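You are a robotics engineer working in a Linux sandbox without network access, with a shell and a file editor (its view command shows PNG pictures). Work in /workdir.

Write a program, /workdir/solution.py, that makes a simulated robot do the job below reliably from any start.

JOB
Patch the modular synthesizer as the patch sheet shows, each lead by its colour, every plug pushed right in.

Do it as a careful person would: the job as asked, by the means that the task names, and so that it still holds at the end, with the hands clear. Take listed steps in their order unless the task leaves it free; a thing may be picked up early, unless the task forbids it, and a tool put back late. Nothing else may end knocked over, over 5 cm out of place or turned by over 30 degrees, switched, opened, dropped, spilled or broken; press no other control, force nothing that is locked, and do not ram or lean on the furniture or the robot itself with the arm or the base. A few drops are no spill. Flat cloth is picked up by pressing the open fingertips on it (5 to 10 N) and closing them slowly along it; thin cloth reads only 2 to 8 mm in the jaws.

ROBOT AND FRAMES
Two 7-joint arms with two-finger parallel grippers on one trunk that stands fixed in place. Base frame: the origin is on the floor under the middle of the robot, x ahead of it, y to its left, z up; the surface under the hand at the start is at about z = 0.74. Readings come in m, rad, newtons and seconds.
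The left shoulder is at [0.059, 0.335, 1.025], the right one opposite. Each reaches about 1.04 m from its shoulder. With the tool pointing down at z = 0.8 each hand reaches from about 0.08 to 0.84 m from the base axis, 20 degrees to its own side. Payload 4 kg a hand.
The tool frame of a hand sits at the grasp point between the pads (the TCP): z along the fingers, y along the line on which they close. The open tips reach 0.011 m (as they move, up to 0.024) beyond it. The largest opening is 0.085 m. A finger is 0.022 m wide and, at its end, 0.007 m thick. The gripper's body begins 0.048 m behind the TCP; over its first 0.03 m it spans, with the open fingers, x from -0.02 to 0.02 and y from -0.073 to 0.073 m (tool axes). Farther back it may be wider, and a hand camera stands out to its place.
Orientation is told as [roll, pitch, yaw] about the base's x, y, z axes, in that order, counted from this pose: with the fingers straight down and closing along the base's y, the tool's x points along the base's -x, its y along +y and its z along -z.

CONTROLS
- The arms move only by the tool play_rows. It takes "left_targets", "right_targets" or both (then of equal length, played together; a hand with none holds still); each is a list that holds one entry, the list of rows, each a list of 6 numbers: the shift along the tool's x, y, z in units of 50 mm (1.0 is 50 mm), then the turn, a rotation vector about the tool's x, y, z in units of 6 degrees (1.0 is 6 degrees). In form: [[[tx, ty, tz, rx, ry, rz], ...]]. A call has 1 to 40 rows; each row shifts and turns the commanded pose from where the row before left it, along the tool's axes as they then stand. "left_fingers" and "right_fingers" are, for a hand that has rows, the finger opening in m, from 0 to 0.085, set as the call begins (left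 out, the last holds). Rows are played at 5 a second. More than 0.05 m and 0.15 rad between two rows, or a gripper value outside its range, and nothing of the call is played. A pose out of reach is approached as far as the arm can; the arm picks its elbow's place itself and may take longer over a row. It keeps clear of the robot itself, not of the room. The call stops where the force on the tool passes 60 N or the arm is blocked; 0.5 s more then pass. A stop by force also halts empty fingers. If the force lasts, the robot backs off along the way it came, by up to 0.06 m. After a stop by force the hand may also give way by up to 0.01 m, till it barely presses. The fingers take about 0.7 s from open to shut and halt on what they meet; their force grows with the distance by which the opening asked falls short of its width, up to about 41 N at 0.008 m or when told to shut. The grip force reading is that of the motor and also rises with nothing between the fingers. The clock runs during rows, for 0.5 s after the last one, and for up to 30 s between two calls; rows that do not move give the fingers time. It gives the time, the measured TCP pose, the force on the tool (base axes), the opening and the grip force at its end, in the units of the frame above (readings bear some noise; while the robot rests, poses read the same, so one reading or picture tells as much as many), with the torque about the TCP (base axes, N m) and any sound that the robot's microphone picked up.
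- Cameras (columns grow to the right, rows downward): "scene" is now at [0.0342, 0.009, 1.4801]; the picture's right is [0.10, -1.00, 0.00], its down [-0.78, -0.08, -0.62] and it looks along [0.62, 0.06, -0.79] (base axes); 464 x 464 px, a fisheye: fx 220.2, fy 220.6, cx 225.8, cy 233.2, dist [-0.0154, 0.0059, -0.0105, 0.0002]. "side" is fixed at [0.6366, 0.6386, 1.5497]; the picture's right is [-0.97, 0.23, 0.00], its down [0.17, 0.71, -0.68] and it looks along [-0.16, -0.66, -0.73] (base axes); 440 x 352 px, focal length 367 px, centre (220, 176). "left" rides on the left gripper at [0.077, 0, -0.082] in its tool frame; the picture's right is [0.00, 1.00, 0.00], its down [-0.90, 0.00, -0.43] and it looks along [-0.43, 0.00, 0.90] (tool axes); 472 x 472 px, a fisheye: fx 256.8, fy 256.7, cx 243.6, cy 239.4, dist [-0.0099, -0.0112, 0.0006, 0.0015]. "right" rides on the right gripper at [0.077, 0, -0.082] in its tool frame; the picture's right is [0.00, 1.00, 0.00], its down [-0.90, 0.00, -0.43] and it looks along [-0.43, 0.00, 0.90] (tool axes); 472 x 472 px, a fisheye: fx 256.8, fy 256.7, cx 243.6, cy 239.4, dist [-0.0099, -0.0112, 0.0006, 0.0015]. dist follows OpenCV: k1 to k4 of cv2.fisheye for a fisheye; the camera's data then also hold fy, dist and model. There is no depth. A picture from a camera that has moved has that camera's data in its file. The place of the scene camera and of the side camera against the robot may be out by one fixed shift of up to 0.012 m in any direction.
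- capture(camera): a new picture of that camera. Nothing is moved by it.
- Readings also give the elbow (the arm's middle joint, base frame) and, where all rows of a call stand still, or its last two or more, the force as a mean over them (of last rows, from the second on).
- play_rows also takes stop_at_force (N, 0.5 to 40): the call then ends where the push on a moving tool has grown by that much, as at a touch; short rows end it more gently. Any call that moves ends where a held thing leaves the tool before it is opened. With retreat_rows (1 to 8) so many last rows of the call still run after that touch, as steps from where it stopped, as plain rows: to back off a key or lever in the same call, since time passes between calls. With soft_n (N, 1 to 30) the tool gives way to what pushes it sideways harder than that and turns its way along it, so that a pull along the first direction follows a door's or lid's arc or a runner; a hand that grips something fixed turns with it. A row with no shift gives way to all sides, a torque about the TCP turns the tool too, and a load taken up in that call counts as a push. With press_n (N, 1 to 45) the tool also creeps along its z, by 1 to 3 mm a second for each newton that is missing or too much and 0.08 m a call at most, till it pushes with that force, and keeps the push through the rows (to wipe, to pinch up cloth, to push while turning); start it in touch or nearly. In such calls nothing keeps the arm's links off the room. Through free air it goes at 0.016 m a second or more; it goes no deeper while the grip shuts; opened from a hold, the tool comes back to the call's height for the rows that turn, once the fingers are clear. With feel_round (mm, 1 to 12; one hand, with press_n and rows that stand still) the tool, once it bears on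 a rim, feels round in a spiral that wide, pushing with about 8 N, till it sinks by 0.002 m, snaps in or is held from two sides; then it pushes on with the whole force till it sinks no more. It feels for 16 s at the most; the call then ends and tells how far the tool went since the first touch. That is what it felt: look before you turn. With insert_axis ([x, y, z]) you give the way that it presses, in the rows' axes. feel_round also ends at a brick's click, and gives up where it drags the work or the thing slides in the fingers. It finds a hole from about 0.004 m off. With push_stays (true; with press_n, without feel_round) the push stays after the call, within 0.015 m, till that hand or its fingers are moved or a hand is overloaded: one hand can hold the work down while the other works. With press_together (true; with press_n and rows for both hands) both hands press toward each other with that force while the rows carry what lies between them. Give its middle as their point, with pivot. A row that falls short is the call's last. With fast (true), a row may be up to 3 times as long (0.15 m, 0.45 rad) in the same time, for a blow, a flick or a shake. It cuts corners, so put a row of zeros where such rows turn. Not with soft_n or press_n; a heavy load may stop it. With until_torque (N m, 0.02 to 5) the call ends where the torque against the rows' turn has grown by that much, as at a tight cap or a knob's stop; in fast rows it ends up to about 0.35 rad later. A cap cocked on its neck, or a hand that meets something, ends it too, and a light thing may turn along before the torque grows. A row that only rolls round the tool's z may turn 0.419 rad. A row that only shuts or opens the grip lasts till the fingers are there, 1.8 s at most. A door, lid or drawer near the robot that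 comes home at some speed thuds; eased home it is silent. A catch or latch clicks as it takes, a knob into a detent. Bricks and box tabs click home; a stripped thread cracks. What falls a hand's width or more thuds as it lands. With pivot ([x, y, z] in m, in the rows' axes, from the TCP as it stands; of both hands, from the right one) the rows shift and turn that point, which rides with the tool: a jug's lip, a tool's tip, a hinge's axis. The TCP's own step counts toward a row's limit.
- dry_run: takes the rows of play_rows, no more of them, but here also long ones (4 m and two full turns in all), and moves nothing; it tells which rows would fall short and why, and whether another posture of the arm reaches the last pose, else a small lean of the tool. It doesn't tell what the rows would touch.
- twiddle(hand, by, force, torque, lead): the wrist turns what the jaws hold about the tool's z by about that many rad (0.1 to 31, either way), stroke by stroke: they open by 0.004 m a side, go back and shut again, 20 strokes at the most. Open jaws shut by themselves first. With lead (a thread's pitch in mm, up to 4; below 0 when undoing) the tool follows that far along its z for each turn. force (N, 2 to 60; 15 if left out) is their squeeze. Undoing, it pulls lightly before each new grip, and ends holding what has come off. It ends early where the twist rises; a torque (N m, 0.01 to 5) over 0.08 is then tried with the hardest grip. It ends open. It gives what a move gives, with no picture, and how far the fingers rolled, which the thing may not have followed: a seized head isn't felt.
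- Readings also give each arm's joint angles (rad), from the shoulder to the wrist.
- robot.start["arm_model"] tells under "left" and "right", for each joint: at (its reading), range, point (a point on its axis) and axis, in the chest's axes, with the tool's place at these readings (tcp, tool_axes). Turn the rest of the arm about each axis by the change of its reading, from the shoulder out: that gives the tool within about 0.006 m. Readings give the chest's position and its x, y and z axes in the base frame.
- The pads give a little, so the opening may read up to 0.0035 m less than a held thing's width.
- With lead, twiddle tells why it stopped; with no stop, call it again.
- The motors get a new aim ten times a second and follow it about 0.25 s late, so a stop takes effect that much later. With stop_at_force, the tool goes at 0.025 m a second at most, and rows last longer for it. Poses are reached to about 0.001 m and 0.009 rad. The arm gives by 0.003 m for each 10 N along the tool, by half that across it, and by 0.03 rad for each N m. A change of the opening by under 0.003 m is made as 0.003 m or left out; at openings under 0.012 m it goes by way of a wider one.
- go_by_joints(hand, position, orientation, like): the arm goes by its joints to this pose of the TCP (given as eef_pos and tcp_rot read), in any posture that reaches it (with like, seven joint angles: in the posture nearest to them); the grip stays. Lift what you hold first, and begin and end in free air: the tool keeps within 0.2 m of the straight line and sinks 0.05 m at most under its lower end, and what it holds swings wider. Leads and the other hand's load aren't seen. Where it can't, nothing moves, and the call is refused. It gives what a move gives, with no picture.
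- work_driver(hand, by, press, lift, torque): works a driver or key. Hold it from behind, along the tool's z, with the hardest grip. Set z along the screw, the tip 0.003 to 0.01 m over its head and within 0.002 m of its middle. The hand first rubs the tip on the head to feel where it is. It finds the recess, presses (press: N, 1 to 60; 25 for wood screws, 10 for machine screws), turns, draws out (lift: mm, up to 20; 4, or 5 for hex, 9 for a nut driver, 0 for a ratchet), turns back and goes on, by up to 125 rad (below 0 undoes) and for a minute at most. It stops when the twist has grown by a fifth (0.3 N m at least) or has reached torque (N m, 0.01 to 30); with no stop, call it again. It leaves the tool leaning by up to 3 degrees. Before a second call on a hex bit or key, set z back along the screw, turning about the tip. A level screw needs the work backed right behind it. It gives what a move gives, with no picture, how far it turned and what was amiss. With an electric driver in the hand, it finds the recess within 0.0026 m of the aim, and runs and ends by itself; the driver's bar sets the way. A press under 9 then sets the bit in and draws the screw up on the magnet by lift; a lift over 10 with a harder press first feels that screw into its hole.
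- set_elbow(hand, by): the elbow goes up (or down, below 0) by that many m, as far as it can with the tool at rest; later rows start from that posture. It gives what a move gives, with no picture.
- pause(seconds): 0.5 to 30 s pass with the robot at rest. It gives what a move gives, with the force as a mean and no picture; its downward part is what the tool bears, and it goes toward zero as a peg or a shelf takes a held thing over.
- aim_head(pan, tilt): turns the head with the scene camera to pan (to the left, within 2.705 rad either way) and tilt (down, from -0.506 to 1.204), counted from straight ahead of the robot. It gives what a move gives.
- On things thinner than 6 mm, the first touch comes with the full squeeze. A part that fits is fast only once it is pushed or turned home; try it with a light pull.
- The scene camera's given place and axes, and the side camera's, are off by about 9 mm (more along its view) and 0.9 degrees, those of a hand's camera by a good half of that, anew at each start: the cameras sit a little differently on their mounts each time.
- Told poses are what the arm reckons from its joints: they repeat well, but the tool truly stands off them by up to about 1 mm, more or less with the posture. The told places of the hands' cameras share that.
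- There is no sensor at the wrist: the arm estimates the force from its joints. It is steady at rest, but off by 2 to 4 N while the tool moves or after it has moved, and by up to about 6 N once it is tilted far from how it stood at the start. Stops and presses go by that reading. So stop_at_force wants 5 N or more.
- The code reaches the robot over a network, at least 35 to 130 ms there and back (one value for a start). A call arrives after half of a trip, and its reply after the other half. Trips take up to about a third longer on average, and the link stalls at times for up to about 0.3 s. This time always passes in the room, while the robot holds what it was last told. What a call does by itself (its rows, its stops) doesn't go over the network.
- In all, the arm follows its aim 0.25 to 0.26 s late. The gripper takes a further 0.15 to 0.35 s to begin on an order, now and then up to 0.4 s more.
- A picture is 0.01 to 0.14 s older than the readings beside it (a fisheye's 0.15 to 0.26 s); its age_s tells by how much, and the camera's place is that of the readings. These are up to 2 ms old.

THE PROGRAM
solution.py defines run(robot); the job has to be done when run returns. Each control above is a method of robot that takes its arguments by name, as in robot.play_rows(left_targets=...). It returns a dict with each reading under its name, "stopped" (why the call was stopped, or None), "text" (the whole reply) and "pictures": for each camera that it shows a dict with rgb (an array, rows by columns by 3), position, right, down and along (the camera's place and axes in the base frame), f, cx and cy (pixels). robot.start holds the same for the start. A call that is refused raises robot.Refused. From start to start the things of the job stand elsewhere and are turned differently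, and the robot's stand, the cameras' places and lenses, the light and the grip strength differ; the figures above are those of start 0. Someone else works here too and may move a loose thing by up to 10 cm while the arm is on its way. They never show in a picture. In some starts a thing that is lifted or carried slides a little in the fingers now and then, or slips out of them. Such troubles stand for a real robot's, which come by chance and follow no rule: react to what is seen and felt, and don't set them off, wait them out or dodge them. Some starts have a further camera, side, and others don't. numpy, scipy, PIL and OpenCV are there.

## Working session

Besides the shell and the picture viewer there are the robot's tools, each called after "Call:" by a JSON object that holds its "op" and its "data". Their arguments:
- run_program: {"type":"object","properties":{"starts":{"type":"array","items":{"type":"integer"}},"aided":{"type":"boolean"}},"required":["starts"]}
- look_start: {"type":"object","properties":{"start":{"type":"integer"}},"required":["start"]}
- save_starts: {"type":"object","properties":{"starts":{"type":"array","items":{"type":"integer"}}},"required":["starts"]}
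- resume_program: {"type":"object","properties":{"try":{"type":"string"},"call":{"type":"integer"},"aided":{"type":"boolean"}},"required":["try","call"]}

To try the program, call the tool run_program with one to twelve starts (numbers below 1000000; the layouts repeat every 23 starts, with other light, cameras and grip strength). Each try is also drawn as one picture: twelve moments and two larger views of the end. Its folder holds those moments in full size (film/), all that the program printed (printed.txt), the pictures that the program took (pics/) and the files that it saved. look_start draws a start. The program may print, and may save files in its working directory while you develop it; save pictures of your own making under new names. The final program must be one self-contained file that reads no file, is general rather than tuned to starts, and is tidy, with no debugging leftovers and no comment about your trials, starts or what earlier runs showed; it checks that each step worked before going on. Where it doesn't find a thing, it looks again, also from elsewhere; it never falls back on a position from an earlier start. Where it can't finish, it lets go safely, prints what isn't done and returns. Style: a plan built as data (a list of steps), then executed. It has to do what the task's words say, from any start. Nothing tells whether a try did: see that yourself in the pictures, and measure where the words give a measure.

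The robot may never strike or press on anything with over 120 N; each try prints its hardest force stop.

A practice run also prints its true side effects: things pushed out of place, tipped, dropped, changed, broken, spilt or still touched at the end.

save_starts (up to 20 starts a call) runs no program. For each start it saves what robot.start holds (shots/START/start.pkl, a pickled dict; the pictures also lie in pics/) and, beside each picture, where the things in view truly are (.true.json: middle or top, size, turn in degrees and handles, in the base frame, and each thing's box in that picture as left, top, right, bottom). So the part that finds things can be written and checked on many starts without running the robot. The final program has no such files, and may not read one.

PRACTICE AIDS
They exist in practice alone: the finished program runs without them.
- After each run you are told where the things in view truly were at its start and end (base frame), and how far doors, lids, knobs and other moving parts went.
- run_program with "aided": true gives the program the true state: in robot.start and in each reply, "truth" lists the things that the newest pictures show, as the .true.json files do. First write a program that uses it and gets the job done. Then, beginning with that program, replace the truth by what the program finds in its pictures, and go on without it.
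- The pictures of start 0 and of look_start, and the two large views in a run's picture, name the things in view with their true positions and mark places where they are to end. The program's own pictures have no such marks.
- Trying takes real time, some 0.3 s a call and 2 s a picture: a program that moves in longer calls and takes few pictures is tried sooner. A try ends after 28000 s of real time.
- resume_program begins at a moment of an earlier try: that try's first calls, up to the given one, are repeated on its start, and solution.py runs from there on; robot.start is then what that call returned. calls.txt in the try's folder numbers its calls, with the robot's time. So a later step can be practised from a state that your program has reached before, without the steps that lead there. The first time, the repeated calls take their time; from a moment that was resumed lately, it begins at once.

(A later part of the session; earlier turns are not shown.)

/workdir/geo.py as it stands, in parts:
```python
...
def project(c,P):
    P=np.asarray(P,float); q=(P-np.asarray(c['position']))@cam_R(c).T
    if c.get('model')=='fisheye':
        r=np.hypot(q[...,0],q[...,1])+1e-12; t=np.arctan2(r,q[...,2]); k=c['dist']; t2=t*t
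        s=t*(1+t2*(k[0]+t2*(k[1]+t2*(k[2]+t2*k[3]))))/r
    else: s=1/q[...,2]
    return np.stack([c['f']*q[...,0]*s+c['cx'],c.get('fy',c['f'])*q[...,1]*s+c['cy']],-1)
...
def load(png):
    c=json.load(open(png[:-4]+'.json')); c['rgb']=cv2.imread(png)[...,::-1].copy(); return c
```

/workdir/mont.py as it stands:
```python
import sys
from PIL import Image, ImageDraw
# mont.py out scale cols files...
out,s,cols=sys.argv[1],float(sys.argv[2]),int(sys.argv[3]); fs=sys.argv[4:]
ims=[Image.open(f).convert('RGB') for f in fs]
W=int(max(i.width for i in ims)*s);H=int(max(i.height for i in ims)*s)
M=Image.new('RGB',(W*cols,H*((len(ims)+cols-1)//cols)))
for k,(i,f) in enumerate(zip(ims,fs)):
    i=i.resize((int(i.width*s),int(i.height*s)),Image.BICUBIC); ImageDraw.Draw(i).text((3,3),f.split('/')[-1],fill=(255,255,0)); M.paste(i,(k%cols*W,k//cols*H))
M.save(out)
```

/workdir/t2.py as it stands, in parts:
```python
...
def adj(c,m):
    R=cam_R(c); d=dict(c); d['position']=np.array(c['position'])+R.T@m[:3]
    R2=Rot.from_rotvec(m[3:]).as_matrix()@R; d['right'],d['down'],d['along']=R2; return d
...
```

View /workdir/v/a.png

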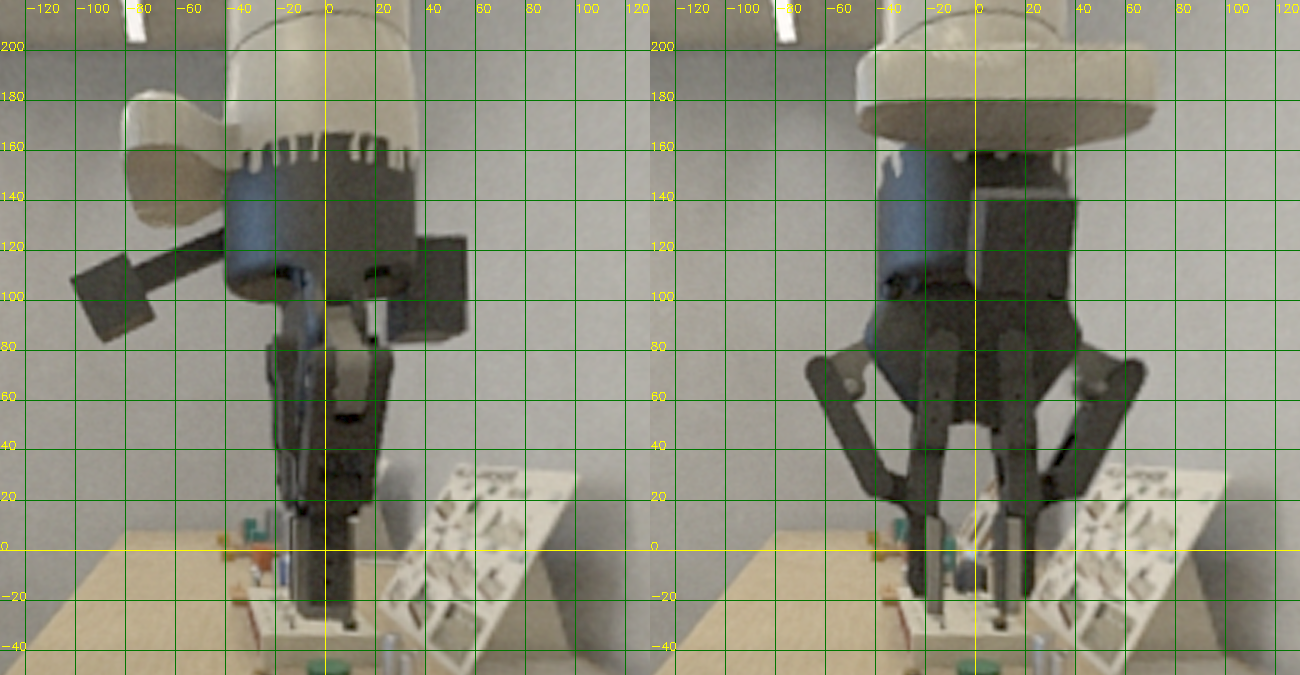

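```bash
cd /workdir; sed -i "s#^cams=.*#cams=[load(f'runs/003_start0/pics/{n}_left.png') for n in ['000']]+[load(f'runs/004_start0/pics/{n}_left.png') for n in ['011','014','016','019','021','024','027','029','031']]#" t2.py; python3 t2.py | cut -c1-220; cat >> t2.py <<'E'
c=adj(load('runs/004_start0/pics/024_left.png'),m)
S=0.0001
x=np.arange(0.62,0.53,-S); y=np.arange(0.12,0.02,-S)
Y,X=np.meshgrid(y,x); P=np.stack([X,Y,np.full_like(X,0.747)],-1)
uv=project(c,P).astype(np.float32)
im=cv2.remap(c['rgb'],uv[...,0],uv[...,1],cv2.INTER_CUBIC); im=(255*(im/255.)**0.7).astype(np.uint8)
for (a,b,t) in [(0.579,0.095,-11),(0.568,0.043,-13)]:
    for s in range(-26,27,2):
        q=np.array([a,b])+s*0.001*np.array([np.cos(np.radians(t)),np.sin(np.radians(t))])
        cv2.circle(im,(int((0.12-q[1])/S),int((0.62-q[0])/S)),4 if s%10==0 else 2,(0,255,255),-1)
cv2.imwrite('v/a.png',im[...,::-1])
E
python3 t2.py >/dev/null
```

```text
104 [0.69889 0.02437 0.85096 0.00358 0.03009] [ 0.0059  0.0013 -0.0062] [-0.04 -0.73  0.35] 0.5532834961510343
113 [0.69972 0.02526 0.8499  0.00309 0.03006] [ 0.0068  0.0004 -0.0046] [ 0.11 -0.71  0.35] 0.5301294305966299
113 [0.69975 0.0252  0.84986 0.00307 0.03006] [ 0.0067  0.0004 -0.0045] [ 0.12 -0.71  0.35] 0.5302031578186821
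[1.46883876 8.39877641 1.39060102 0.85492152 0.04714791 8.37691752
 1.2034699  2.15335911 2.92931466 0.54324337 0.55030705]
0 0:0.1,-0.1(0.98) 1:0.1,-0.1(0.98) 2:0.1,-0.1(0.87) 3:0.1,-0.1(0.87) 4:0.0,-0.1(0.87) 5:0.0,0.1(0.97) 6:0.1,0.0(0.85) 7:0.1,0.0(0.85) 12:-0.2,0.1(0.83) 13:-0.1,0.2(0.97) 14:-0.1,0.3(0.95)
1 0:-0.1,-0.1(0.98) 1:-0.1,-0.0(0.99) 2:-0.0,-0.0(0.96) 3:-0.1,-0.0(0.97) 4:-0.0,-0.0(0.97) 5:0.0,-0.0(0.99) 6:-0.0,-0.1(0.96) 7:0.1,-0.1(0.95) 8:0.1,-0.0(0.98) 9:-0.0,0.0(0.98) 10:-0.0,-0.0(0.95) 11:-0.1,0.0(0.93) 12:-0
2 0:0.1,-0.0(0.99) 1:0.1,0.0(0.98) 2:0.1,-0.0(0.96) 3:0.1,0.0(0.97) 4:0.1,0.0(0.97) 5:0.2,0.0(0.98) 6:0.1,-0.0(0.96) 7:0.2,-0.1(0.95) 8:0.2,0.1(0.98) 9:0.1,0.1(0.98) 10:0.1,0.1(0.94) 11:-0.0,0.1(0.93) 12:-0.0,0.0(0.91) 1
3 0:-0.0,-0.1(0.98) 1:-0.0,-0.1(0.98) 2:0.0,-0.1(0.96) 3:0.0,-0.0(0.97) 4:0.1,-0.0(0.97) 5:0.1,-0.0(0.99) 6:0.0,-0.1(0.96) 7:0.1,-0.1(0.95) 8:0.1,-0.0(0.99) 9:0.0,0.0(0.98) 10:0.0,-0.0(0.94) 11:-0.1,0.1(0.93) 12:-0.0,-0.
4 2:1.7,-2.1(0.98) 3:1.9,-2.1(0.98) 4:2.0,-2.1(0.98) 5:2.2,-2.0(0.98) 8:1.9,-1.7(0.98) 9:1.8,-1.6(0.99) 10:1.5,-1.5(0.97) 11:1.4,-1.5(0.96) 12:1.3,-1.4(0.95)
5 2:-0.3,-0.2(0.97) 3:-0.3,-0.3(0.97) 4:-0.2,-0.3(0.97) 5:-0.1,-0.3(0.98) 8:-0.1,-0.2(0.98) 9:-0.1,-0.3(0.99) 10:-0.1,-0.3(0.97) 11:-0.1,-0.3(0.96) 12:-0.1,-0.3(0.94)
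6 2:-0.3,-0.2(0.97) 3:-0.3,-0.3(0.97) 4:-0.2,-0.3(0.97) 5:-0.1,-0.2(0.98) 8:-0.1,-0.2(0.98) 9:-0.1,-0.2(0.99) 10:-0.2,-0.2(0.96) 11:-0.1,-0.3(0.97) 12:-0.1,-0.3(0.94)
7 0:-0.0,0.5(0.99) 3:0.0,0.5(0.98) 4:-0.0,0.6(0.98) 5:0.1,0.7(0.98) 6:-0.1,0.6(0.97) 9:-0.3,0.7(0.99) 10:-0.3,0.6(0.97) 11:-0.3,0.5(0.97) 12:-0.3,0.5(0.95) 13:-0.4,0.5(0.98)
8 0:-0.3,0.4(0.99) 3:-0.1,0.3(0.97) 4:-0.1,0.3(0.98) 5:0.1,0.3(0.98) 6:0.0,0.3(0.97) 9:0.0,0.3(0.99) 10:0.0,0.2(0.97) 11:0.0,0.2(0.97) 12:0.0,0.1(0.95) 13:-0.0,0.2(0.98)
9 0:-0.3,0.4(0.99) 3:-0.1,0.3(0.98) 4:-0.1,0.3(0.98) 5:0.1,0.3(0.98) 6:0.0,0.3(0.97) 9:0.0,0.2(0.99) 10:0.0,0.2(0.97) 11:-0.0,0.2(0.97) 12:-0.0,0.2(0.96) 13:-0.0,0.2(0.98)
```

View /workdir/v/a.png

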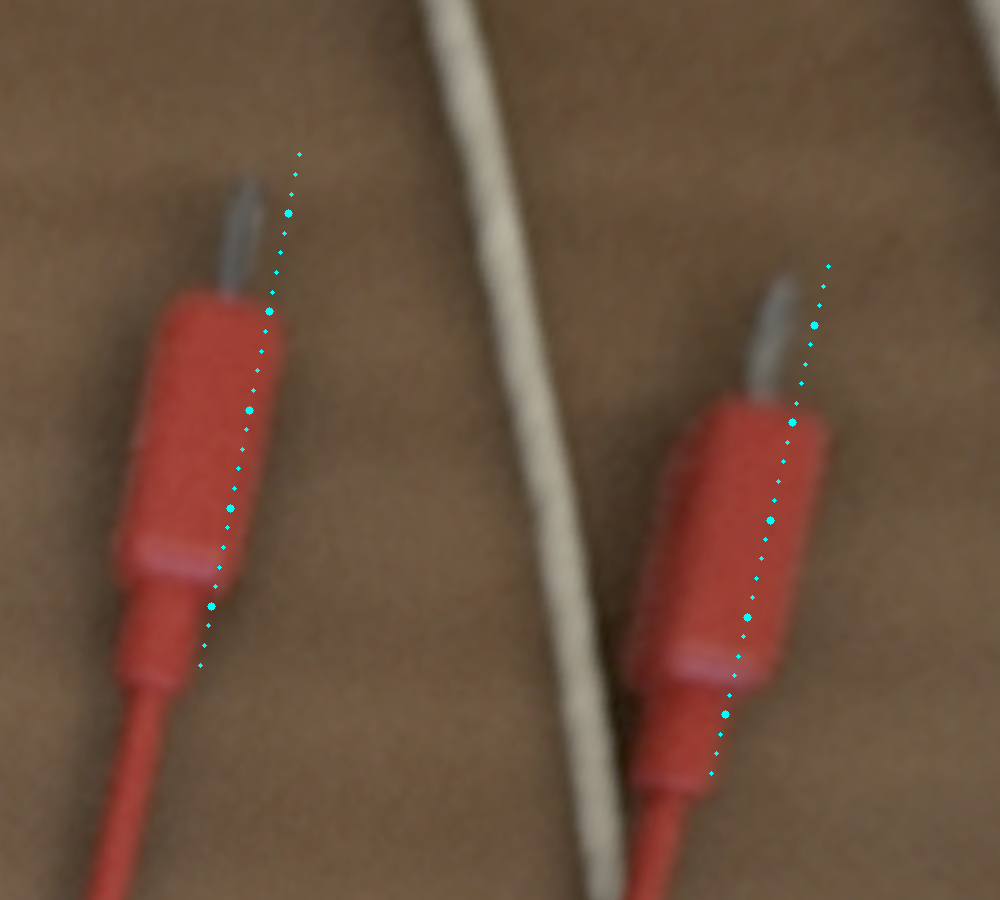

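```bash
cd /workdir; cat > base.py <<'E'
import numpy as np, pickle, os, time
from scipy.spatial.transform import Rotation as Rot
np.set_printoptions(suppress=True,linewidth=200)
R0=np.diag([-1.,1,-1])
def Rof(rpy): return Rot.from_euler('xyz',rpy).as_matrix()@R0
def Rt(tilt,yaw=0): return Rof([0,-np.radians(tilt),np.radians(yaw)])
class Bot:
    def __init__(s,robot):
        s.r=robot; s.last=robot.start; s.cmd={h:s.pose(h) for h in('left','right')}
    def pose(s,h): return np.array(s.last[h+'_eef_pos']),Rof(s.last[h+'_tcp_rot'])
    def rows(s,p,R,p1,R1,step=0.04,ang=0.12):
        rv=Rot.from_matrix(R.T@R1).as_rotvec(); d=np.asarray(p1)-p
        n=int(max(1,np.ceil(np.linalg.norm(d)/step),np.ceil(np.linalg.norm(rv)/ang))); out=[]
        for i in range(n):
            Ri=R@Rot.from_rotvec(rv*i/n).as_matrix()
            out.append(list(Ri.T@d/n/0.05)+list(np.degrees(rv/n)/6))
        return [[float(x) for x in r] for r in out]
    def move(s,h,p1=None,R1=None,fingers=None,step=0.04,still=0,show=True,**kw):
        p,R=s.cmd[h]; R1=R if R1 is None else R1; p1=p if p1 is None else np.array(p1,float)
        rows=s.rows(p,R,p1,R1,step)+[[0.]*6]*still
        a={h+'_targets':[rows]}
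        if fingers is not None: a[h+'_fingers']=fingers
        s.last=s.r.play_rows(**a,**kw)
        q,Q=s.pose(h)
        s.cmd[h]=(q,Q) if s.last['stopped'] or 'press_n' in kw else (p1,R1)
        if show: print('move',h,np.round(q,4),'err',np.round((q-p1)*1000,1),np.round(np.degrees(Rot.from_matrix(R1.T@Q).as_rotvec()),1),'F',s.last[h+'_wrist_force'],'w',s.last[h+'_gripper_width'],s.last[h+'_finger_force'],s.last['stopped'],'t',s.last['time_s'],{k:v for k,v in s.last.items() if not k.startswith(('left_','right_','chest','head','text','time','stopped','pictures','truth','left joints','right joints'))})
        return s.last
    def cap(s,c):
        r=s.r.capture(camera=c); s.truth=r.get('truth'); return r['pictures'][c]
    def plugs(s,col):
        s.cap('side'); t=s.truth['things'] if isinstance(s.truth,dict) else s.truth
        if isinstance(t,dict): t=sum(t.values(),[])
        out=[{k:v for k,v in x.items() if k not in('box','size','name')} for x in t if x['name']==col+' patch plug']
        print(col,out); return out
E
cat > body.py <<'E'
def dirv(a): return np.array([np.cos(np.radians(a)),np.sin(np.radians(a)),0])
def pick(b,h,c,a):
    p=np.array(c)-0.011*dirv(a); p[2]=0.767
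    b.move(h,p+[0,0,0.06]-0.02*dirv(a),Rt(20,a),fingers=0.024,still=2); b.cap(h)
    b.move(h,p,step=0.02,still=1); b.cap(h)
    b.move(h,fingers=0.0,still=4); b.cap(h)
    b.move(h,p+[-0.01,0,0.06],step=0.02)
def insert(b,h,j,off=(0,0)):
    J=np.array([0.7005,0.0205+(7-j)*0.03+off[0],0.85+off[1]])
    p=J-[0.037,0,-0.0209]
    b.move(h,p-[0.03,0,0],Rt(20,0),step=0.025,still=2); b.cap(h); b.cap('side')
    b.move(h,p-[0.004,0,0],step=0.02,still=2); b.cap(h)
    for k in range(11):
        r=b.move(h,p+[0.002*k,0,0],still=1)
        if r[h+'_wrist_force'][0]<-28: break
    b.cap(h)
    b.move(h,b.cmd[h][0]-[0.003,0,0]);
    b.move(h,fingers=0.02,still=3); b.cap(h)
    b.move(h,b.cmd[h][0]+[-0.015,0,0.05],step=0.02,still=2); b.cap(h)
def run(robot):
    b=Bot(robot)
    b.move('right',[0.35,-0.35,1.1],Rt(0))
    print(type(robot.start['truth']))
    pick(b,'left',[0.568,0.043,0.746],-13)
    insert(b,'left',2)
    P=b.plugs('red'); q=min(P,key=lambda x:x['centre'][2])
    pick(b,'left',q['centre'],q['yaw']+90)
    insert(b,'left',0,(0.001,0))
    b.plugs('red')
E
cat base.py body.py > solution.py
```

```text
(no output)
```

Call:
{"op": "run_program", "data": {"starts": [0], "aided": true}}

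```text
start 0: the program ran to its end; ended at 58 s after 61 calls; force stops 0; side effects: none; picture: runs/005_start0/film.png
truly, at the start (base frame, m): yellow patch lead middle [0.436, 0.32, 0.742]; yellow patch plug middle [0.546, 0.339, 0.746], turned -94.0 degrees; yellow patch plug middle [0.541, 0.285, 0.746], turned -94.0 degrees; green patch lead middle [0.528, 0.168, 0.743]; green patch plug middle [0.632, 0.206, 0.746], turned -84.0 degrees; green patch plug middle [0.638, 0.153, 0.746], turned -84.0 degrees; red patch lead middle [0.468, 0.091, 0.743]; red patch plug middle [0.579, 0.095, 0.746], turned -101.0 degrees; red patch plug middle [0.568, 0.043, 0.746], turned -103.0 degrees; white patch lead middle [0.557, 0.026, 0.744]; white patch plug middle [0.659, 0.082, 0.746], turned -74.0 degrees; white patch plug middle [0.661, 0.028, 0.746], turned -73.0 degrees; blue patch lead middle [0.558, -0.048, 0.744]; blue patch plug middle [0.661, -0.032, 0.746], turned -96.0 degrees; blue patch plug middle [0.668, -0.085, 0.746], turned -97.0 degrees; orange patch lead middle [0.591, -0.342, 0.743]
truly, at the end (base frame, m): yellow patch lead middle [0.436, 0.32, 0.742]; yellow patch plug middle [0.546, 0.339, 0.746], turned -94.0 degrees; yellow patch plug middle [0.541, 0.285, 0.746], turned -94.0 degrees; green patch lead middle [0.529, 0.168, 0.743]; green patch plug middle [0.633, 0.206, 0.746], turned -83.0 degrees; green patch plug middle [0.638, 0.153, 0.746], turned -83.0 degrees; red patch lead middle [0.603, 0.197, 0.776]; red patch plug middle [0.609, 0.097, 0.747], turned 178.0 degrees; red patch plug middle [0.689, 0.17, 0.848], turned -90.0 degrees; white patch lead middle [0.556, 0.025, 0.744]; white patch plug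 middle [0.658, 0.08, 0.746], turned -72.0 degrees; white patch plug middle [0.661, 0.028, 0.746], turned -73.0 degrees; blue patch lead middle [0.558, -0.048, 0.744]; blue patch plug middle [0.661, -0.032, 0.746], turned -96.0 degrees; blue patch plug middle [0.668, -0.085, 0.746], turned -97.0 degrees; orange patch lead middle [0.591, -0.342, 0.743]
 0.1209 0.7906] err [15.2  7.2 23.6] [ -6.9   0.  -14.2] F [-10.0, 1.9, 11.3] w 0.024 0.7 None t 34.7 {}
move left [0.6264 0.1217 0.7906] err [17.1  8.  23.6] [ -6.7   0.  -14.2] F [-8.1, 1.9, 8.4] w 0.0 33.2 None t 36.7 {}
move left [0.6167 0.1191 0.8456] err [17.4  5.4 18.6] [ -5.3   0.  -14.2] F [-0.5, 0.3, -2.8] w 0.0 33.3 None t 38.1 {}
move left [0.619  0.242  0.8898] err [-14.5  10.5  18.9] [ -5.3  -0.1 -14.2] F [-2.0, -1.8, -2.4] w 0.0 33.3 None t 41.4 {}
move left [0.6442 0.2488 0.89  ] err [-15.3  17.3  19.1] [ -5.2   0.  -14.1] F [-2.9, -0.2, -0.6] w 0.0 33.4 None t 42.9 {}
move left [0.6481 0.2495 0.8898] err [-15.4  18.   18.9] [ -5.2   0.  -14.1] F [-2.7, 1.2, -1.5] w 0.0 32.6 None t 43.9 {}
move left [0.6501 0.2498 0.89  ] err [-15.4  18.3  19.1] [ -5.2   0.  -14.1] F [-1.9, 1.7, 0.7] w 0.0 32.8 None t 44.8 {}
move left [0.6521 0.251  0.8899] err [-15.4  19.5  19. ] [ -5.2   0.  -14.1] F [-3.0, 0.7, 0.2] w 0.0 33.1 None t 45.8 {}
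move left [0.654  0.2511 0.89  ] err [-15.5  19.6  19.1] [ -5.2   0.  -14.1] F [-3.3, -0.5, -0.3] w 0.0 32.9 None t 46.7 {}
move left [0.656  0.2522 0.8898] err [-15.5  20.7  18.9] [ -5.2   0.  -14.1] F [-2.8, 0.0, -1.4] w 0.0 33.3 None t 47.7 {}
move left [0.6577 0.2523 0.8897] err [-15.8  20.8  18.8] [ -5.2   0.  -14.1] F [-3.6, -1.2, -1.0] w 0.0 32.8 None t 48.6 {}
move left [0.6598 0.2527 0.8898] err [-15.7  21.2  18.9] [ -5.2   0.  -14.1] F [-3.1, -0.8, -1.6] w 0.0 32.9 None t 49.7 {}
move left [0.6618 0.2537 0.8896] err [-15.7  22.2  18.7] [ -5.2   0.  -14.1] F [-3.0, 0.1, -0.1] w 0.0 33.1 None t 50.6 {}
move left [0.6638 0.2541 0.8895] err [-15.7  22.6  18.6] [ -5.2   0.  -14.1] F [-2.9, 0.5, 0.4] w 0.0 33.2 None t 51.6 {}
move left [0.6656 0.2542 0.8895] err [-15.9  22.7  18.6] [ -5.2   0.  -14.1] F [-2.5, 0.5, -1.2] w 0.0 32.5 None t 52.5 {}
move left [0.6677 0.2544 0.8895] err [-15.8  22.9  18.6] [ -5.2   0.  -14.1] F [-3.5, 0.4, -1.5] w 0.0 33.2 None t 53.5 {}
move left [0.6649 0.2543 0.8894] err [-15.6  22.8  18.5] [ -5.3  -0.1 -14.1] F [-0.4, 2.4, -0.6] w 0.0 33.1 None t 54.3 {}
move left [0.6649 0.2543 0.8895] err [-15.6  22.8  18.6] [ -5.3  -0.1 -14.1] F [-0.4, 2.3, -0.7] w 0.02 0.1 None t 56.2 {}
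move left [0.6506 0.2501 0.9395] err [-14.9  18.6  18.6] [ -5.3  -0.1 -14.1] F [-2.0, 0.2, -2.0] w 0.02 0.1 None t 57.8 {}
red [{'centre': [0.609, 0.097, 0.747], 'yaw': 178.0, 'tilt': 87, 'foot_top_z': [0.739, 0.754]}, {'centre': [0.689, 0.17, 0.848], 'yaw': -90.0, 'tilt': 91, 'foot_top_z': [0.841, 0.854]}]
```

```bash
cd /workdir; head -28 runs/005_start0/printed.txt; python3 mont.py v/a.png 1.0 4 $(ls runs/005_start0/pics/*.png | tail -n +5 | head -16)
```

```text
move right [ 0.3486 -0.3504  1.1   ] err [-1.4 -0.4  0. ] [-0.3 -0.3 -0.1] F [-0.7, 1.5, -0.3] w 0.0851 0.0 None t 3.3 {}
<class 'list'>
move left [0.5375 0.0495 0.827 ] err [-0.3 -0.5  0. ] [0.1 0.2 0. ] F [-2.1, -0.1, -1.0] w 0.024 0.0 None t 6.0 {}
move left [0.5572 0.0446 0.7677] err [-0.1 -0.9  0.7] [0.1 0.1 0. ] F [-2.9, 1.5, 1.3] w 0.0244 0.3 None t 7.6 {}
move left [0.5578 0.0451 0.7682] err [ 0.5 -0.4  1.2] [-0.1  0.   0.1] F [-2.3, 3.1, 2.2] w 0.0121 41.0 None t 9.6 {}
move left [0.5467 0.0446 0.8274] err [-0.6 -0.9  0.4] [0.1 0.1 0. ] F [-1.4, 0.1, -2.4] w 0.0121 40.8 None t 11.0 {}
move left [0.6336 0.1693 0.8708] err [ 0.1 -1.2 -0.1] [ 0.1  0.  -0.1] F [-2.7, 0.5, 0.0] w 0.0121 40.2 None t 13.4 {}
move left [0.6597 0.17   0.8709] err [ 0.2 -0.5  0. ] [ 0.1  0.  -0.1] F [-3.2, 1.6, -0.3] w 0.0121 40.8 None t 14.8 {}
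move left [0.6637 0.1693 0.8707] err [ 0.2 -1.2 -0.2] [ 0.1  0.  -0.1] F [-3.3, 2.0, -1.6] w 0.0121 40.9 None t 15.8 {}
move left [0.6658 0.1696 0.8708] err [ 0.3 -0.9 -0.1] [ 0.1  0.  -0.1] F [-3.4, -1.1, -0.7] w 0.0121 40.7 None t 16.8 {}
move left [0.6672 0.1699 0.8703] err [-0.3 -0.6 -0.6] [ 0.1  0.1 -0.1] F [-4.7, 0.8, -1.1] w 0.0121 41.0 None t 17.7 {}
move left [0.668  0.17   0.8704] err [-1.5 -0.5 -0.5] [ 0.1  0.3 -0.1] F [-6.3, 1.0, -1.0] w 0.0121 40.9 None t 18.7 {}
move left [0.6695 0.1699 0.8706] err [-2.  -0.6 -0.3] [-0.1  0.3 -0.2] F [-9.4, 1.6, -0.6] w 0.0121 40.6 None t 19.6 {}
move left [0.6724 0.1698 0.8701] err [-1.1 -0.7 -0.8] [-0.1  0.2 -0.2] F [-6.7, 2.4, -2.8] w 0.0121 41.2 None t 20.6 {}
move left [0.6729 0.17   0.8703] err [-2.6 -0.5 -0.6] [-0.1  0.4 -0.2] F [-10.9, 1.6, -0.6] w 0.0121 40.1 None t 21.5 {}
move left [0.6739 0.17   0.8704] err [-3.6 -0.5 -0.5] [-0.2  0.5 -0.2] F [-13.8, 2.1, -0.2] w 0.0121 40.7 None t 22.5 {}
move left [0.6746 0.1698 0.8705] err [-4.9 -0.7 -0.4] [-0.2  0.6 -0.1] F [-14.9, 2.2, 2.0] w 0.0121 40.2 None t 23.4 {}
move left [0.6788 0.1697 0.8704] err [-2.7 -0.8 -0.5] [-0.   0.5 -0.1] F [-11.3, 2.2, 0.3] w 0.0121 40.6 None t 24.4 {'heard': 'snap'}
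move left [0.6789 0.1697 0.8705] err [-4.6 -0.8 -0.4] [-0.2  0.6 -0.1] F [-14.8, 3.0, 1.3] w 0.0121 40.7 None t 25.3 {}
move left [0.6788 0.1698 0.8703] err [-1.7 -0.7 -0.6] [ 0.1  0.3 -0.1] F [-8.1, 1.8, -1.1] w 0.0121 41.3 None t 26.1 {}
move left [0.6788 0.1698 0.8703] err [-1.7 -0.7 -0.6] [ 0.   0.3 -0.2] F [-3.0, 1.5, -1.0] w 0.0196 0.0 None t 28.3 {}
move left [0.6659 0.1699 0.9212] err [ 0.4 -0.6  0.3] [-0.1 -0.1 -0.1] F [0.0, 0.5, -1.9] w 0.0196 0.0 None t 29.9 {}
red [{'centre': [0.612, 0.103, 0.748], 'yaw': -166.0, 'tilt': 89, 'foot_top_z': [0.74, 0.756]}, {'centre': [0.69, 0.17, 0.848], 'yaw': -90.0, 'tilt': 90, 'foot_top_z': [0.842, 0.854]}]
move left [0.617  0.1399 0.8455] err [12.5  6.8 18.5] [ -5.   -0.2 -14.2] F [-0.3, -0.1, 0.6] w 0.0235 0.1 None t 33.1 {'left hand out of reach, approached as far as the arm can': 'row 10 (row 10: joint 7 at its end (1 is at the shoulder); short by 0.004 m and 0.035 rad)'}
move left [0.6245 0.1209 0.7906] err [15.2  7.2 23.6] [ -6.9   0.  -14.2] F [-10.0, 1.9, 11.3] w 0.024 0.7 None t 34.7 {}
move left [0.6264 0.1217 0.7906] err [17.1  8.  23.6] [ -6.7   0.  -14.2] F [-8.1, 1.9, 8.4] w 0.0 33.2 None t 36.7 {}
move left [0.6167 0.1191 0.8456] err [17.4  5.4 18.6] [ -5.3   0.  -14.2] F [-0.5, 0.3, -2.8] w 0.0 33.3 None t 38.1 {}
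move left [0.619  0.242  0.8898] err [-14.5  10.5  18.9] [ -5.3  -0.1 -14.2] F [-2.0, -1.8, -2.4] w 0.0 33.3 None t 41.4 {}
```

View /workdir/v/a.png

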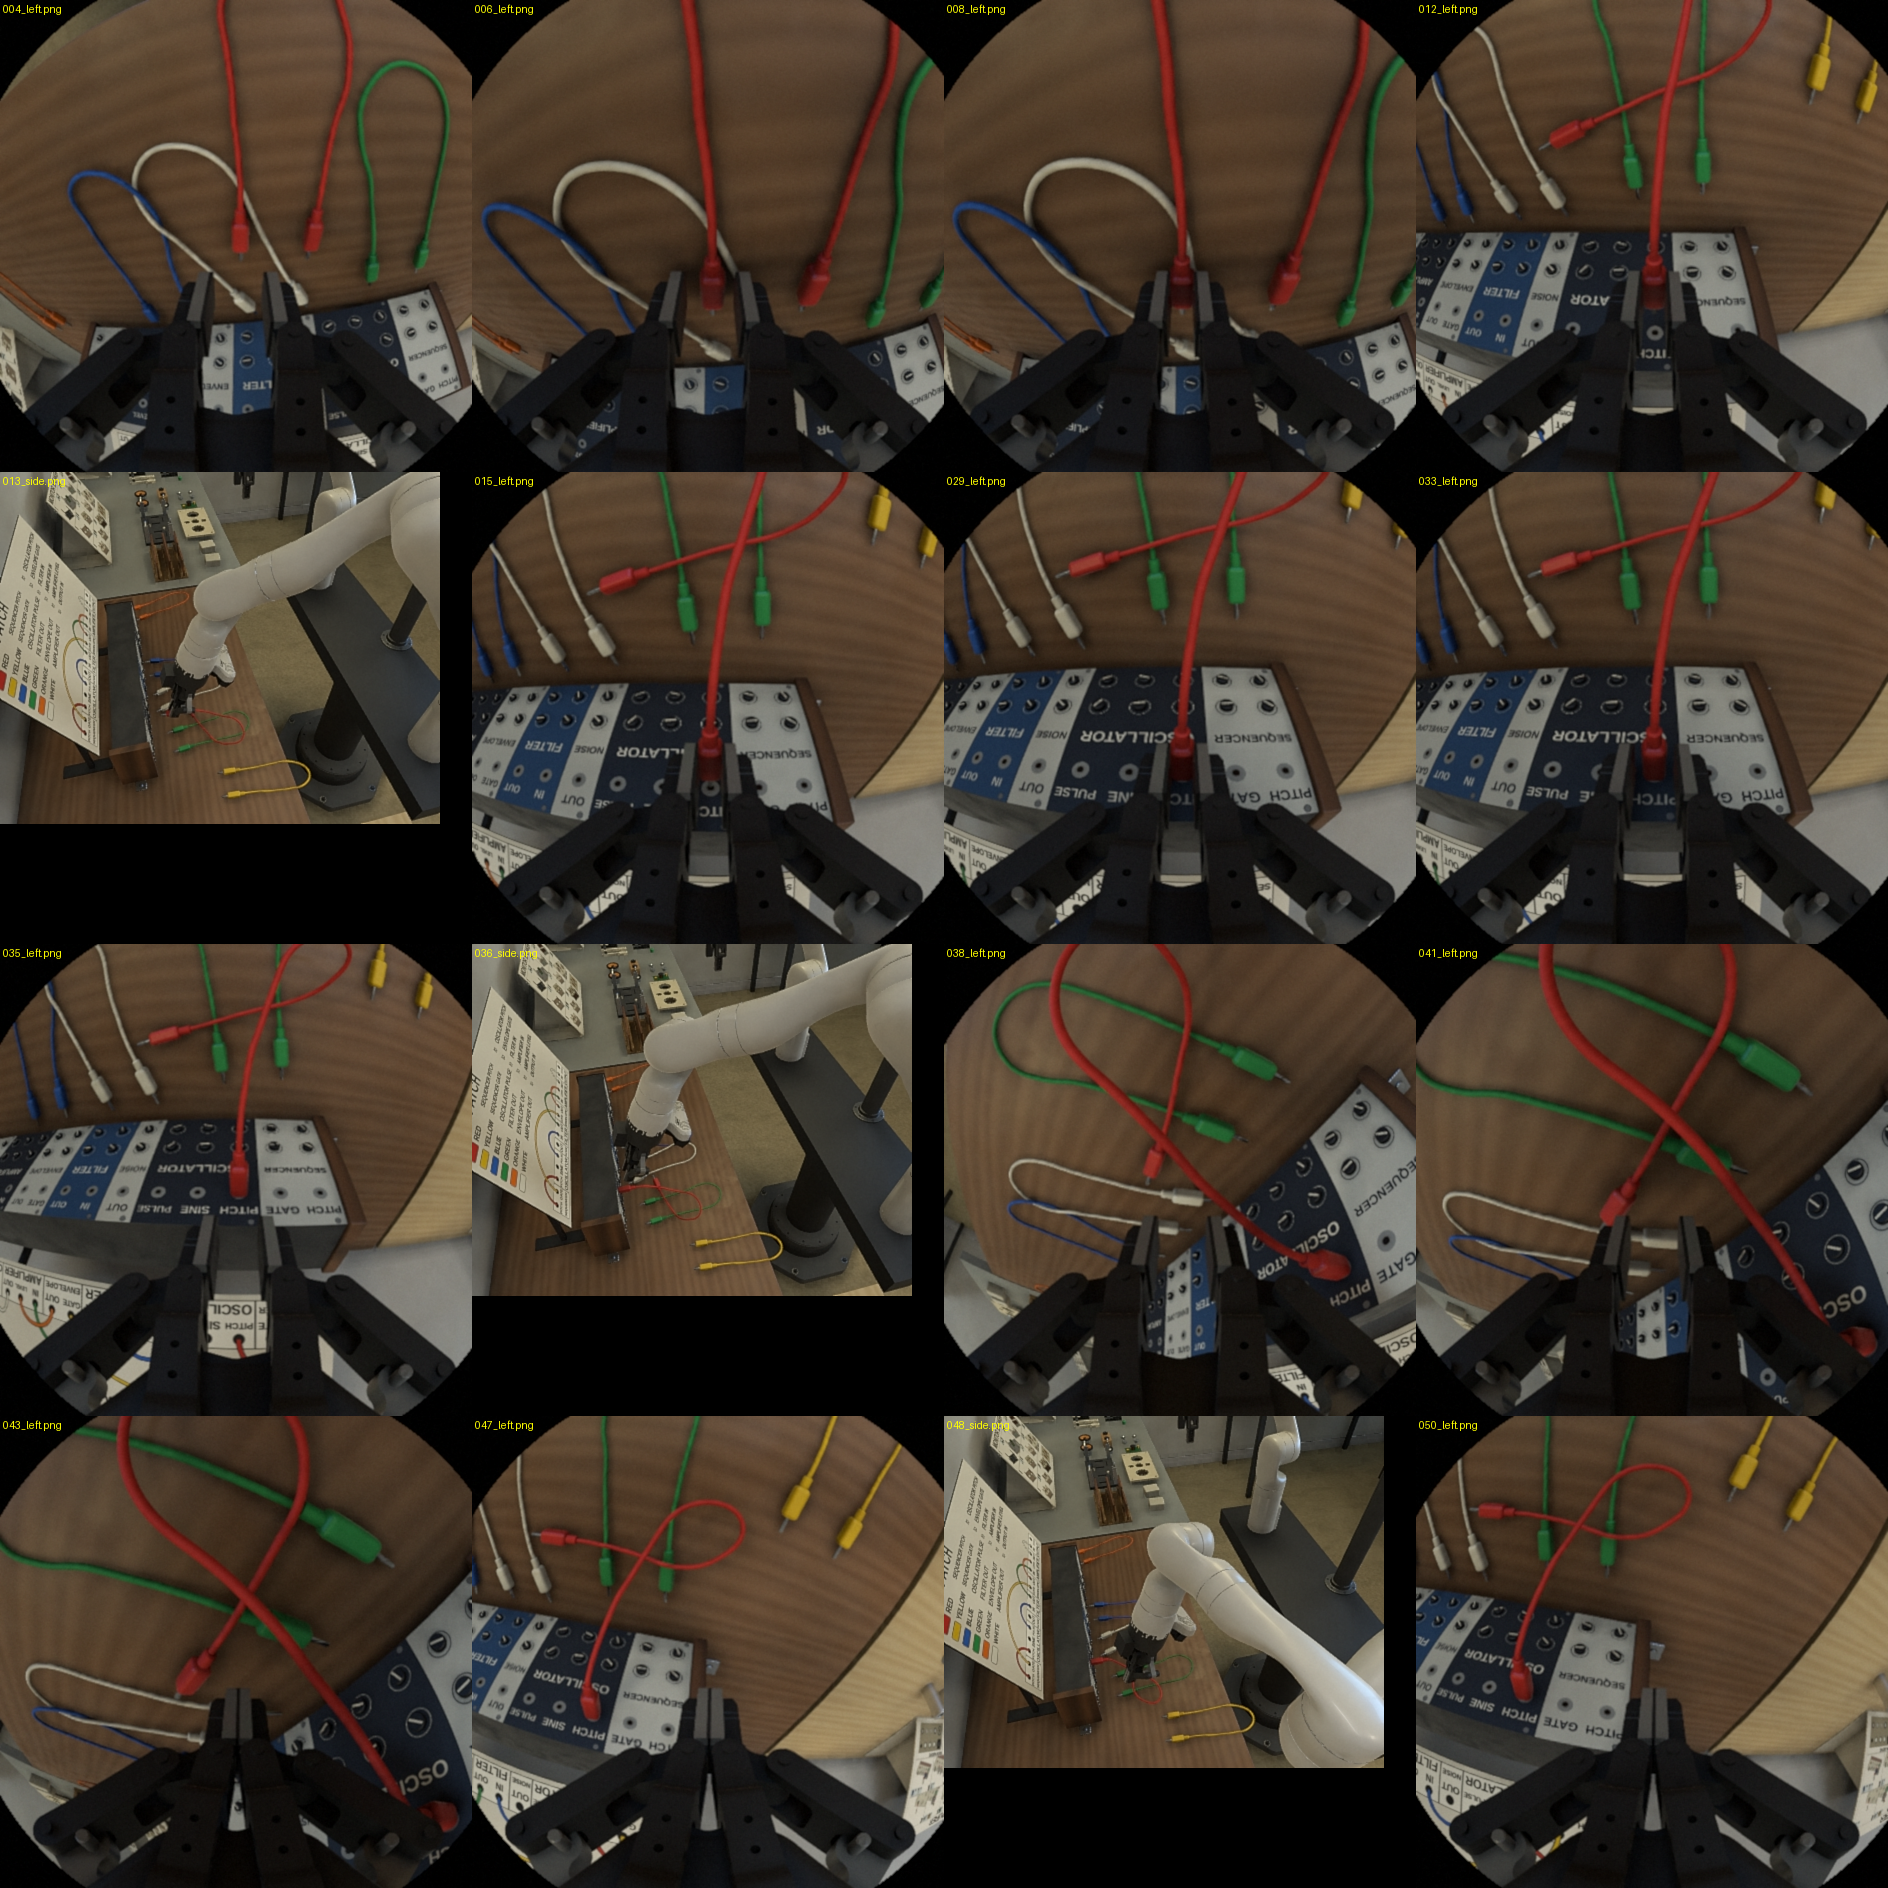

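```bash
cd /workdir; pip list 2>/dev/null | head -30; cat > kin.py <<'E'
import numpy as np, pickle
from scipy.spatial.transform import Rotation as Rot
from base import Rt,Rof
class Arm:
    def __init__(s,m,chest):
        s.at=np.array(m['at']); s.pt=np.array(m['point'])+chest; s.ax=np.array(m['axis']); s.ax/=np.linalg.norm(s.ax,axis=1)[:,None]
        s.tcp=np.array(m['tcp'])+chest; s.R=np.array(m['tool_axes']).T; s.lim=np.array(m['range'])
    def fk(s,q):
        R=np.eye(3); t=np.zeros(3); P=[];A=[]
        for i in range(7):
            P.append(R@s.pt[i]+t); A.append(R@s.ax[i])
            Q=Rot.from_rotvec(A[-1]*(q[i]-s.at[i])).as_matrix(); R=Q@R; t=Q@(t-P[-1])+P[-1]
        return R@s.tcp+t,R@s.R,np.array(P),np.array(A)
    def swivel(s,P):
        d=P[5]-P[1]; d/=np.linalg.norm(d); side=np.cross([0,0,1],d); side/=np.linalg.norm(side); up=np.cross(d,side); e=P[3]-P[1]
        return np.arctan2(e@side,e@up),d
    def ik(s,p,R,sw,q):
        q=np.array(q,float)
        for it in range(60):
            p0,R0,P,A=s.fk(q); a,d=s.swivel(P)
            e=np.r_[p-p0,0.3*Rot.from_matrix(R@R0.T).as_rotvec(),0.1*(sw-a)]
            if np.linalg.norm(e)<1e-4: return q
            J=np.vstack([np.cross(A,p0-P).T,0.3*A.T,[0.1*(s.swivel(s.fk(q+1e-4*np.eye(7)[i])[2])[0]-a)/1e-4 if i<4 else 0 for i in range(7)]])
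            dq=np.linalg.solve(J.T@J+1e-4*np.eye(7),J.T@e); q+=dq*min(1,0.4/abs(dq).max())
        return None
if __name__=='__main__':
    d=pickle.load(open('shots/0/start.pkl','rb')); A=Arm(d['arm_model']['left'],np.array(d['chest position']))
    print(np.degrees(A.swivel(A.fk(A.at)[2])[0]))
    for p in [(0.6,0.0,0.77),(0.6,0.3,0.77),(0.55,0.75,0.77)]:
        for sw in [0,30,60,80]:
            out=[]
            q=A.at
            for yaw in [90,45,0,-45,-90]:
                r=A.ik(np.array(p),Rt(25,yaw),np.radians(sw),q)
                if r is None: out.append(f'{yaw}:none'); continue
                q=r; out.append(f'{yaw}:({q[4]:.2f},{q[5]:.2f},{q[6]:.2f})')
            print(p,sw,np.round(q[:4],2),*out)
E
python3 kin.py
```

```text
13.389102485300516
(0.6, 0.0, 0.77) 0 [0.36 0.96 0.02 1.36] 90:(0.29,1.59,0.84) 45:(0.51,0.98,1.31) 0:(0.65,0.43,1.90) -45:(-0.56,0.27,3.95) -90:(-0.64,0.77,4.81)
(0.6, 0.0, 0.77) 30 [ 0.05  1.06 -0.59  1.34] 90:(0.79,1.67,0.70) 45:(1.04,1.21,1.04) 0:(1.32,0.78,1.49) -45:(1.06,0.40,2.58) -90:(0.15,0.68,4.27)
(0.6, 0.0, 0.77) 60 [-0.13  1.28 -1.12  1.33] 90:(1.29,1.80,0.62) 45:(1.48,1.52,0.94) 0:(1.67,1.19,1.45) -45:(1.54,0.82,2.37) -90:(0.88,0.86,3.80)
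(0.6, 0.0, 0.77) 80 [-0.18  1.46 -1.43  1.33] 90:(1.63,1.90,0.61) 45:(1.76,1.74,0.95) 0:(1.88,1.46,1.50) -45:(1.74,1.10,2.39) -90:(1.22,1.07,3.64)
(0.6, 0.3, 0.77) 0 [-0.17  0.92  0.02  1.47] 90:(0.49,0.98,0.97) 45:(0.87,0.48,1.32) 0:none -45:(2.14,-0.43,1.83) -90:(2.57,-0.92,2.15)
(0.6, 0.3, 0.77) 30 [-0.51  1.02 -0.61  1.45] 90:(1.00,1.24,0.65) 45:(1.38,0.90,1.00) 0:(1.70,0.50,1.57) -45:(0.55,0.30,3.60) -90:(0.10,0.83,4.79)
(0.6, 0.3, 0.77) 60 [-0.71  1.26 -1.13  1.45] 90:(1.39,1.59,0.51) 45:(1.66,1.35,0.97) 0:(1.81,0.98,1.69) -45:(1.34,0.68,3.01) -90:(0.74,0.99,4.33)
(0.6, 0.3, 0.77) 80 [-0.76  1.45 -1.43  1.44] 90:(1.63,1.84,0.48) 45:(1.83,1.66,1.01) 0:(1.90,1.30,1.78) -45:(1.54,0.99,2.94) -90:(1.07,1.19,4.14)
(0.55, 0.75, 0.77) 0 [-0.9   1.11  0.02  0.99] 90:(0.60,0.66,1.65) 45:(0.11,0.23,2.95) 0:(-0.67,0.57,4.54) -45:(-0.50,1.15,5.08) -90:none
(0.55, 0.75, 0.77) 30 [-1.12  1.18 -0.55  0.97] 90:(1.20,0.96,1.33) 45:(1.27,0.53,2.04) 0:(0.35,0.50,3.77) -45:(0.08,1.09,4.77) -90:none
(0.55, 0.75, 0.77) 60 [-1.26  1.35 -1.08  0.96] 90:(1.60,1.33,1.25) 45:(1.65,0.95,1.97) 0:(1.11,0.77,3.28) -45:(0.65,1.19,4.48) -90:none
(0.55, 0.75, 0.77) 80 [-1.3   1.48 -1.41  0.96] 90:(1.85,1.58,1.28) 45:(1.84,1.23,2.01) 0:(1.42,1.01,3.17) -45:(1.00,1.32,4.35) -90:none
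```

```bash
cd /workdir; cat > body.py <<'E'
def dirv(a): return np.array([np.cos(np.radians(a)),np.sin(np.radians(a)),0])
def dry(b,h,poses):
    p,R=b.cmd[h]; rows=[]
    for p1,R1 in poses:
        rows+=b.rows(p,R,p1,R1,0.3,0.6); p,R=np.array(p1,float),R1
    return b.r.dry_run(**{h+'_targets':[rows]})['text'][:230]
def sweep(b,h,sg):
    for p in [(0.6,0.0,0.77),(0.6,0.3,0.77),(0.55,0.75,0.77)]:
        p=np.array(p)*[1,sg,1]
        print(p,[ (yaw,dry(b,h,[(p+[0,0,0.15],Rt(25,sg*yaw)),(p,Rt(25,sg*yaw))]).startswith('every')) for yaw in [110,80,40,0,-40,-80,-110]])
def run(robot):
    b=Bot(robot)
    sweep(b,'left',1)
    for h in ['left','right']:
        q=list(b.last[h+'_joint angles']); q[4]-=np.pi; q[5]*=-1; q[6]-=np.pi
        try:
            b.last=robot.go_by_joints(hand=h,position=b.last[h+'_eef_pos'],orientation=b.last[h+'_tcp_rot'],like=q); print(b.last['text'])
        except robot.Refused as e: print('refused',e)
        b.cmd[h]=b.pose(h)
    sweep(b,'left',1)
    b.move('right',[0.35,-0.35,1.1],Rt(0))
    for p,yaw in [((0.55,0.1,0.95),0),((0.55,0.1,0.95),-70),((0.55,0.1,0.95),70),((0.55,0.3,0.95),0),((0.55,0.7,0.95),0),((0.55,0.7,0.95),-40)]:
        b.move('left',p,Rt(25,yaw)); print(b.last['left_joint angles'],b.last['left_elbow'])
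E
cat base.py body.py > solution.py
```

```text
(no output)
```

Call:
{"op": "run_program", "data": {"starts": [0]}}

```text
start 0: the program ran to its end; ended at 47 s after 51 calls; force stops 0; side effects: none; picture: runs/006_start0/film.png
truly, at the start (base frame, m): yellow patch lead middle [0.436, 0.32, 0.742]; yellow patch plug middle [0.546, 0.339, 0.746], turned -94.0 degrees; yellow patch plug middle [0.541, 0.285, 0.746], turned -94.0 degrees; green patch lead middle [0.528, 0.168, 0.743]; green patch plug middle [0.632, 0.206, 0.746], turned -84.0 degrees; green patch plug middle [0.638, 0.153, 0.746], turned -84.0 degrees; red patch lead middle [0.468, 0.091, 0.743]; red patch plug middle [0.579, 0.095, 0.746], turned -101.0 degrees; red patch plug middle [0.568, 0.043, 0.746], turned -103.0 degrees; white patch lead middle [0.557, 0.026, 0.744]; white patch plug middle [0.659, 0.082, 0.746], turned -74.0 degrees; white patch plug middle [0.661, 0.028, 0.746], turned -73.0 degrees; blue patch lead middle [0.558, -0.048, 0.744]; blue patch plug middle [0.661, -0.032, 0.746], turned -96.0 degrees; blue patch plug middle [0.668, -0.085, 0.746], turned -97.0 degrees; orange patch lead middle [0.591, -0.342, 0.743]
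truly, at the end (base frame, m): yellow patch lead middle [0.436, 0.32, 0.742]; yellow patch plug middle [0.546, 0.339, 0.746], turned -94.0 degrees; yellow patch plug middle [0.541, 0.285, 0.746], turned -94.0 degrees; green patch lead middle [0.528, 0.168, 0.743]; green patch plug middle [0.632, 0.206, 0.746], turned -84.0 degrees; green patch plug middle [0.638, 0.153, 0.746], turned -84.0 degrees; red patch lead middle [0.468, 0.091, 0.743]; red patch plug middle [0.579, 0.095, 0.746], turned -101.0 degrees; red patch plug middle [0.568, 0.043, 0.746], turned -103.0 degrees; white patch lead middle [0.557, 0.026, 0.744]; white patch plug middle [0.659, 0.082, 0.746], turned -74.0 degrees; white patch plug middle [0.661, 0.028, 0.746], turned -73.0 degrees; blue patch lead middle [0.558, -0.048, 0.744]; blue patch plug middle [0.661, -0.032, 0.746], turned -96.0 degrees; blue patch plug middle [0.668, -0.085, 0.746], turned -97.0 degrees; orange patch lead middle [0.591, -0.342, 0.743]
 [0.0001, -0.0, 1.0247]
chest axes: [[1.0, 0.0, 0.0], [0.0, 1.0, 0.0], [0.0, 0.0, 1.0]]
head pan, tilt: [0.099, 0.904]
time_s: 27.1
left_eef_pos: [0.4197, 0.1877, 1.1306]
left_tcp_rot: [0.0, 0.0, 0.002]
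left_wrist_force: [0.3, 1.1, -0.5]
left_wrist_torque: [-0.24, 0.16, 0.06]
left_gripper_width: 0.0851
left_finger_force: 0.0
left_joint angles: [-0.18, 0.241, -0.737, 1.377, -2.981, -1.585, -0.541]
left_elbow: [0.153, 0.3541, 1.4349]
right_eef_pos: [0.4266, -0.1734, 1.1462]
right_tcp_rot: [-0.002, -0.004, 0.004]
right_wrist_force: [0.2, -0.2, -0.8]
right_wrist_torque: [0.08, -0.04, 0.11]
right_gripper_width: 0.0851
right_finger_force: 0.0
right_joint angles: [-0.047, 0.251, -0.62, 1.295, -2.993, -1.637, -0.543]
right_elbow: [0.161, -0.3409, 1.433]
chest position: [0.0001, -0.0, 1.0247]
chest axes: [[1.0, 0.0, 0.0], [0.0, 1.0, 0.0], [0.0, 0.0, 1.0]]
head pan, tilt: [0.099, 0.904]
[0.6  0.   0.77] [(110, False), (80, True), (40, True), (0, True), (-40, True), (-80, True), (-110, True)]
[0.6  0.3  0.77] [(110, True), (80, True), (40, True), (0, True), (-40, True), (-80, True), (-110, True)]
[0.55 0.75 0.77] [(110, True), (80, True), (40, True), (0, True), (-40, True), (-80, False), (-110, False)]
move right [ 0.3493 -0.3501  1.1001] err [-0.7 -0.1  0.1] [-0.1  0.1  0.1] F [-0.3, 1.5, -0.4] w 0.0851 0.1 None t 30.6 {}
move left [0.549  0.0989 0.95  ] err [-1.  -1.1  0. ] [0.2 0.1 0.3] F [-1.9, 1.1, 0.2] w 0.0851 0.2 None t 32.6 {}
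[0.199, 0.469, -0.525, 1.756, -2.393, -0.74, -1.138] [0.245, 0.2991, 1.402]
move left [0.5497 0.1003 0.9498] err [-0.3  0.3 -0.2] [ 0.1 -0.1  0. ] F [-2.3, 0.8, -0.9] w 0.0851 0.0 None t 35.3 {}
[-0.447, 0.822, -1.232, 1.635, -2.498, -0.866, 0.365] [0.3302, 0.4701, 1.3159]
move left [0.5495 0.0987 0.9498] err [-0.5 -1.3 -0.2] [0.4 0.  0.2] F [-0.3, 1.3, -1.7] w 0.0851 0.0 None t 40.2 {}
[0.574, 0.719, -0.19, 1.229, -2.602, -1.4, -2.093] [0.2949, 0.185, 1.3419]
move left [0.5496 0.2989 0.95  ] err [-0.4 -1.1  0. ] [ 0.3 -0.2  0.4] F [-3.6, 0.0, -0.8] w 0.0851 0.1 None t 43.0 {}
[-0.487, 0.375, -0.742, 1.96, -2.498, -0.541, -0.656] [0.189, 0.4059, 1.418]
move left [0.5517 0.7    0.9504] err [1.7 0.  0.4] [ 0.5 -0.2  0.2] F [-0.7, -1.1, -1.3] w 0.0851 0.0 None t 45.5 {}
[-1.318, 0.817, -0.995, 1.417, -2.613, -0.862, 0.358] [0.128, 0.6248, 1.317]
move left [0.5512 0.6991 0.9505] err [ 1.2 -0.9  0.5] [-0.1 -0.1  0.2] F [-1.8, 0.9, -1.5] w 0.0851 0.0 None t 47.3 {}
[-1.288, 1.061, -1.206, 1.058, -2.573, -1.323, 1.093] [0.153, 0.6822, 1.236]
```

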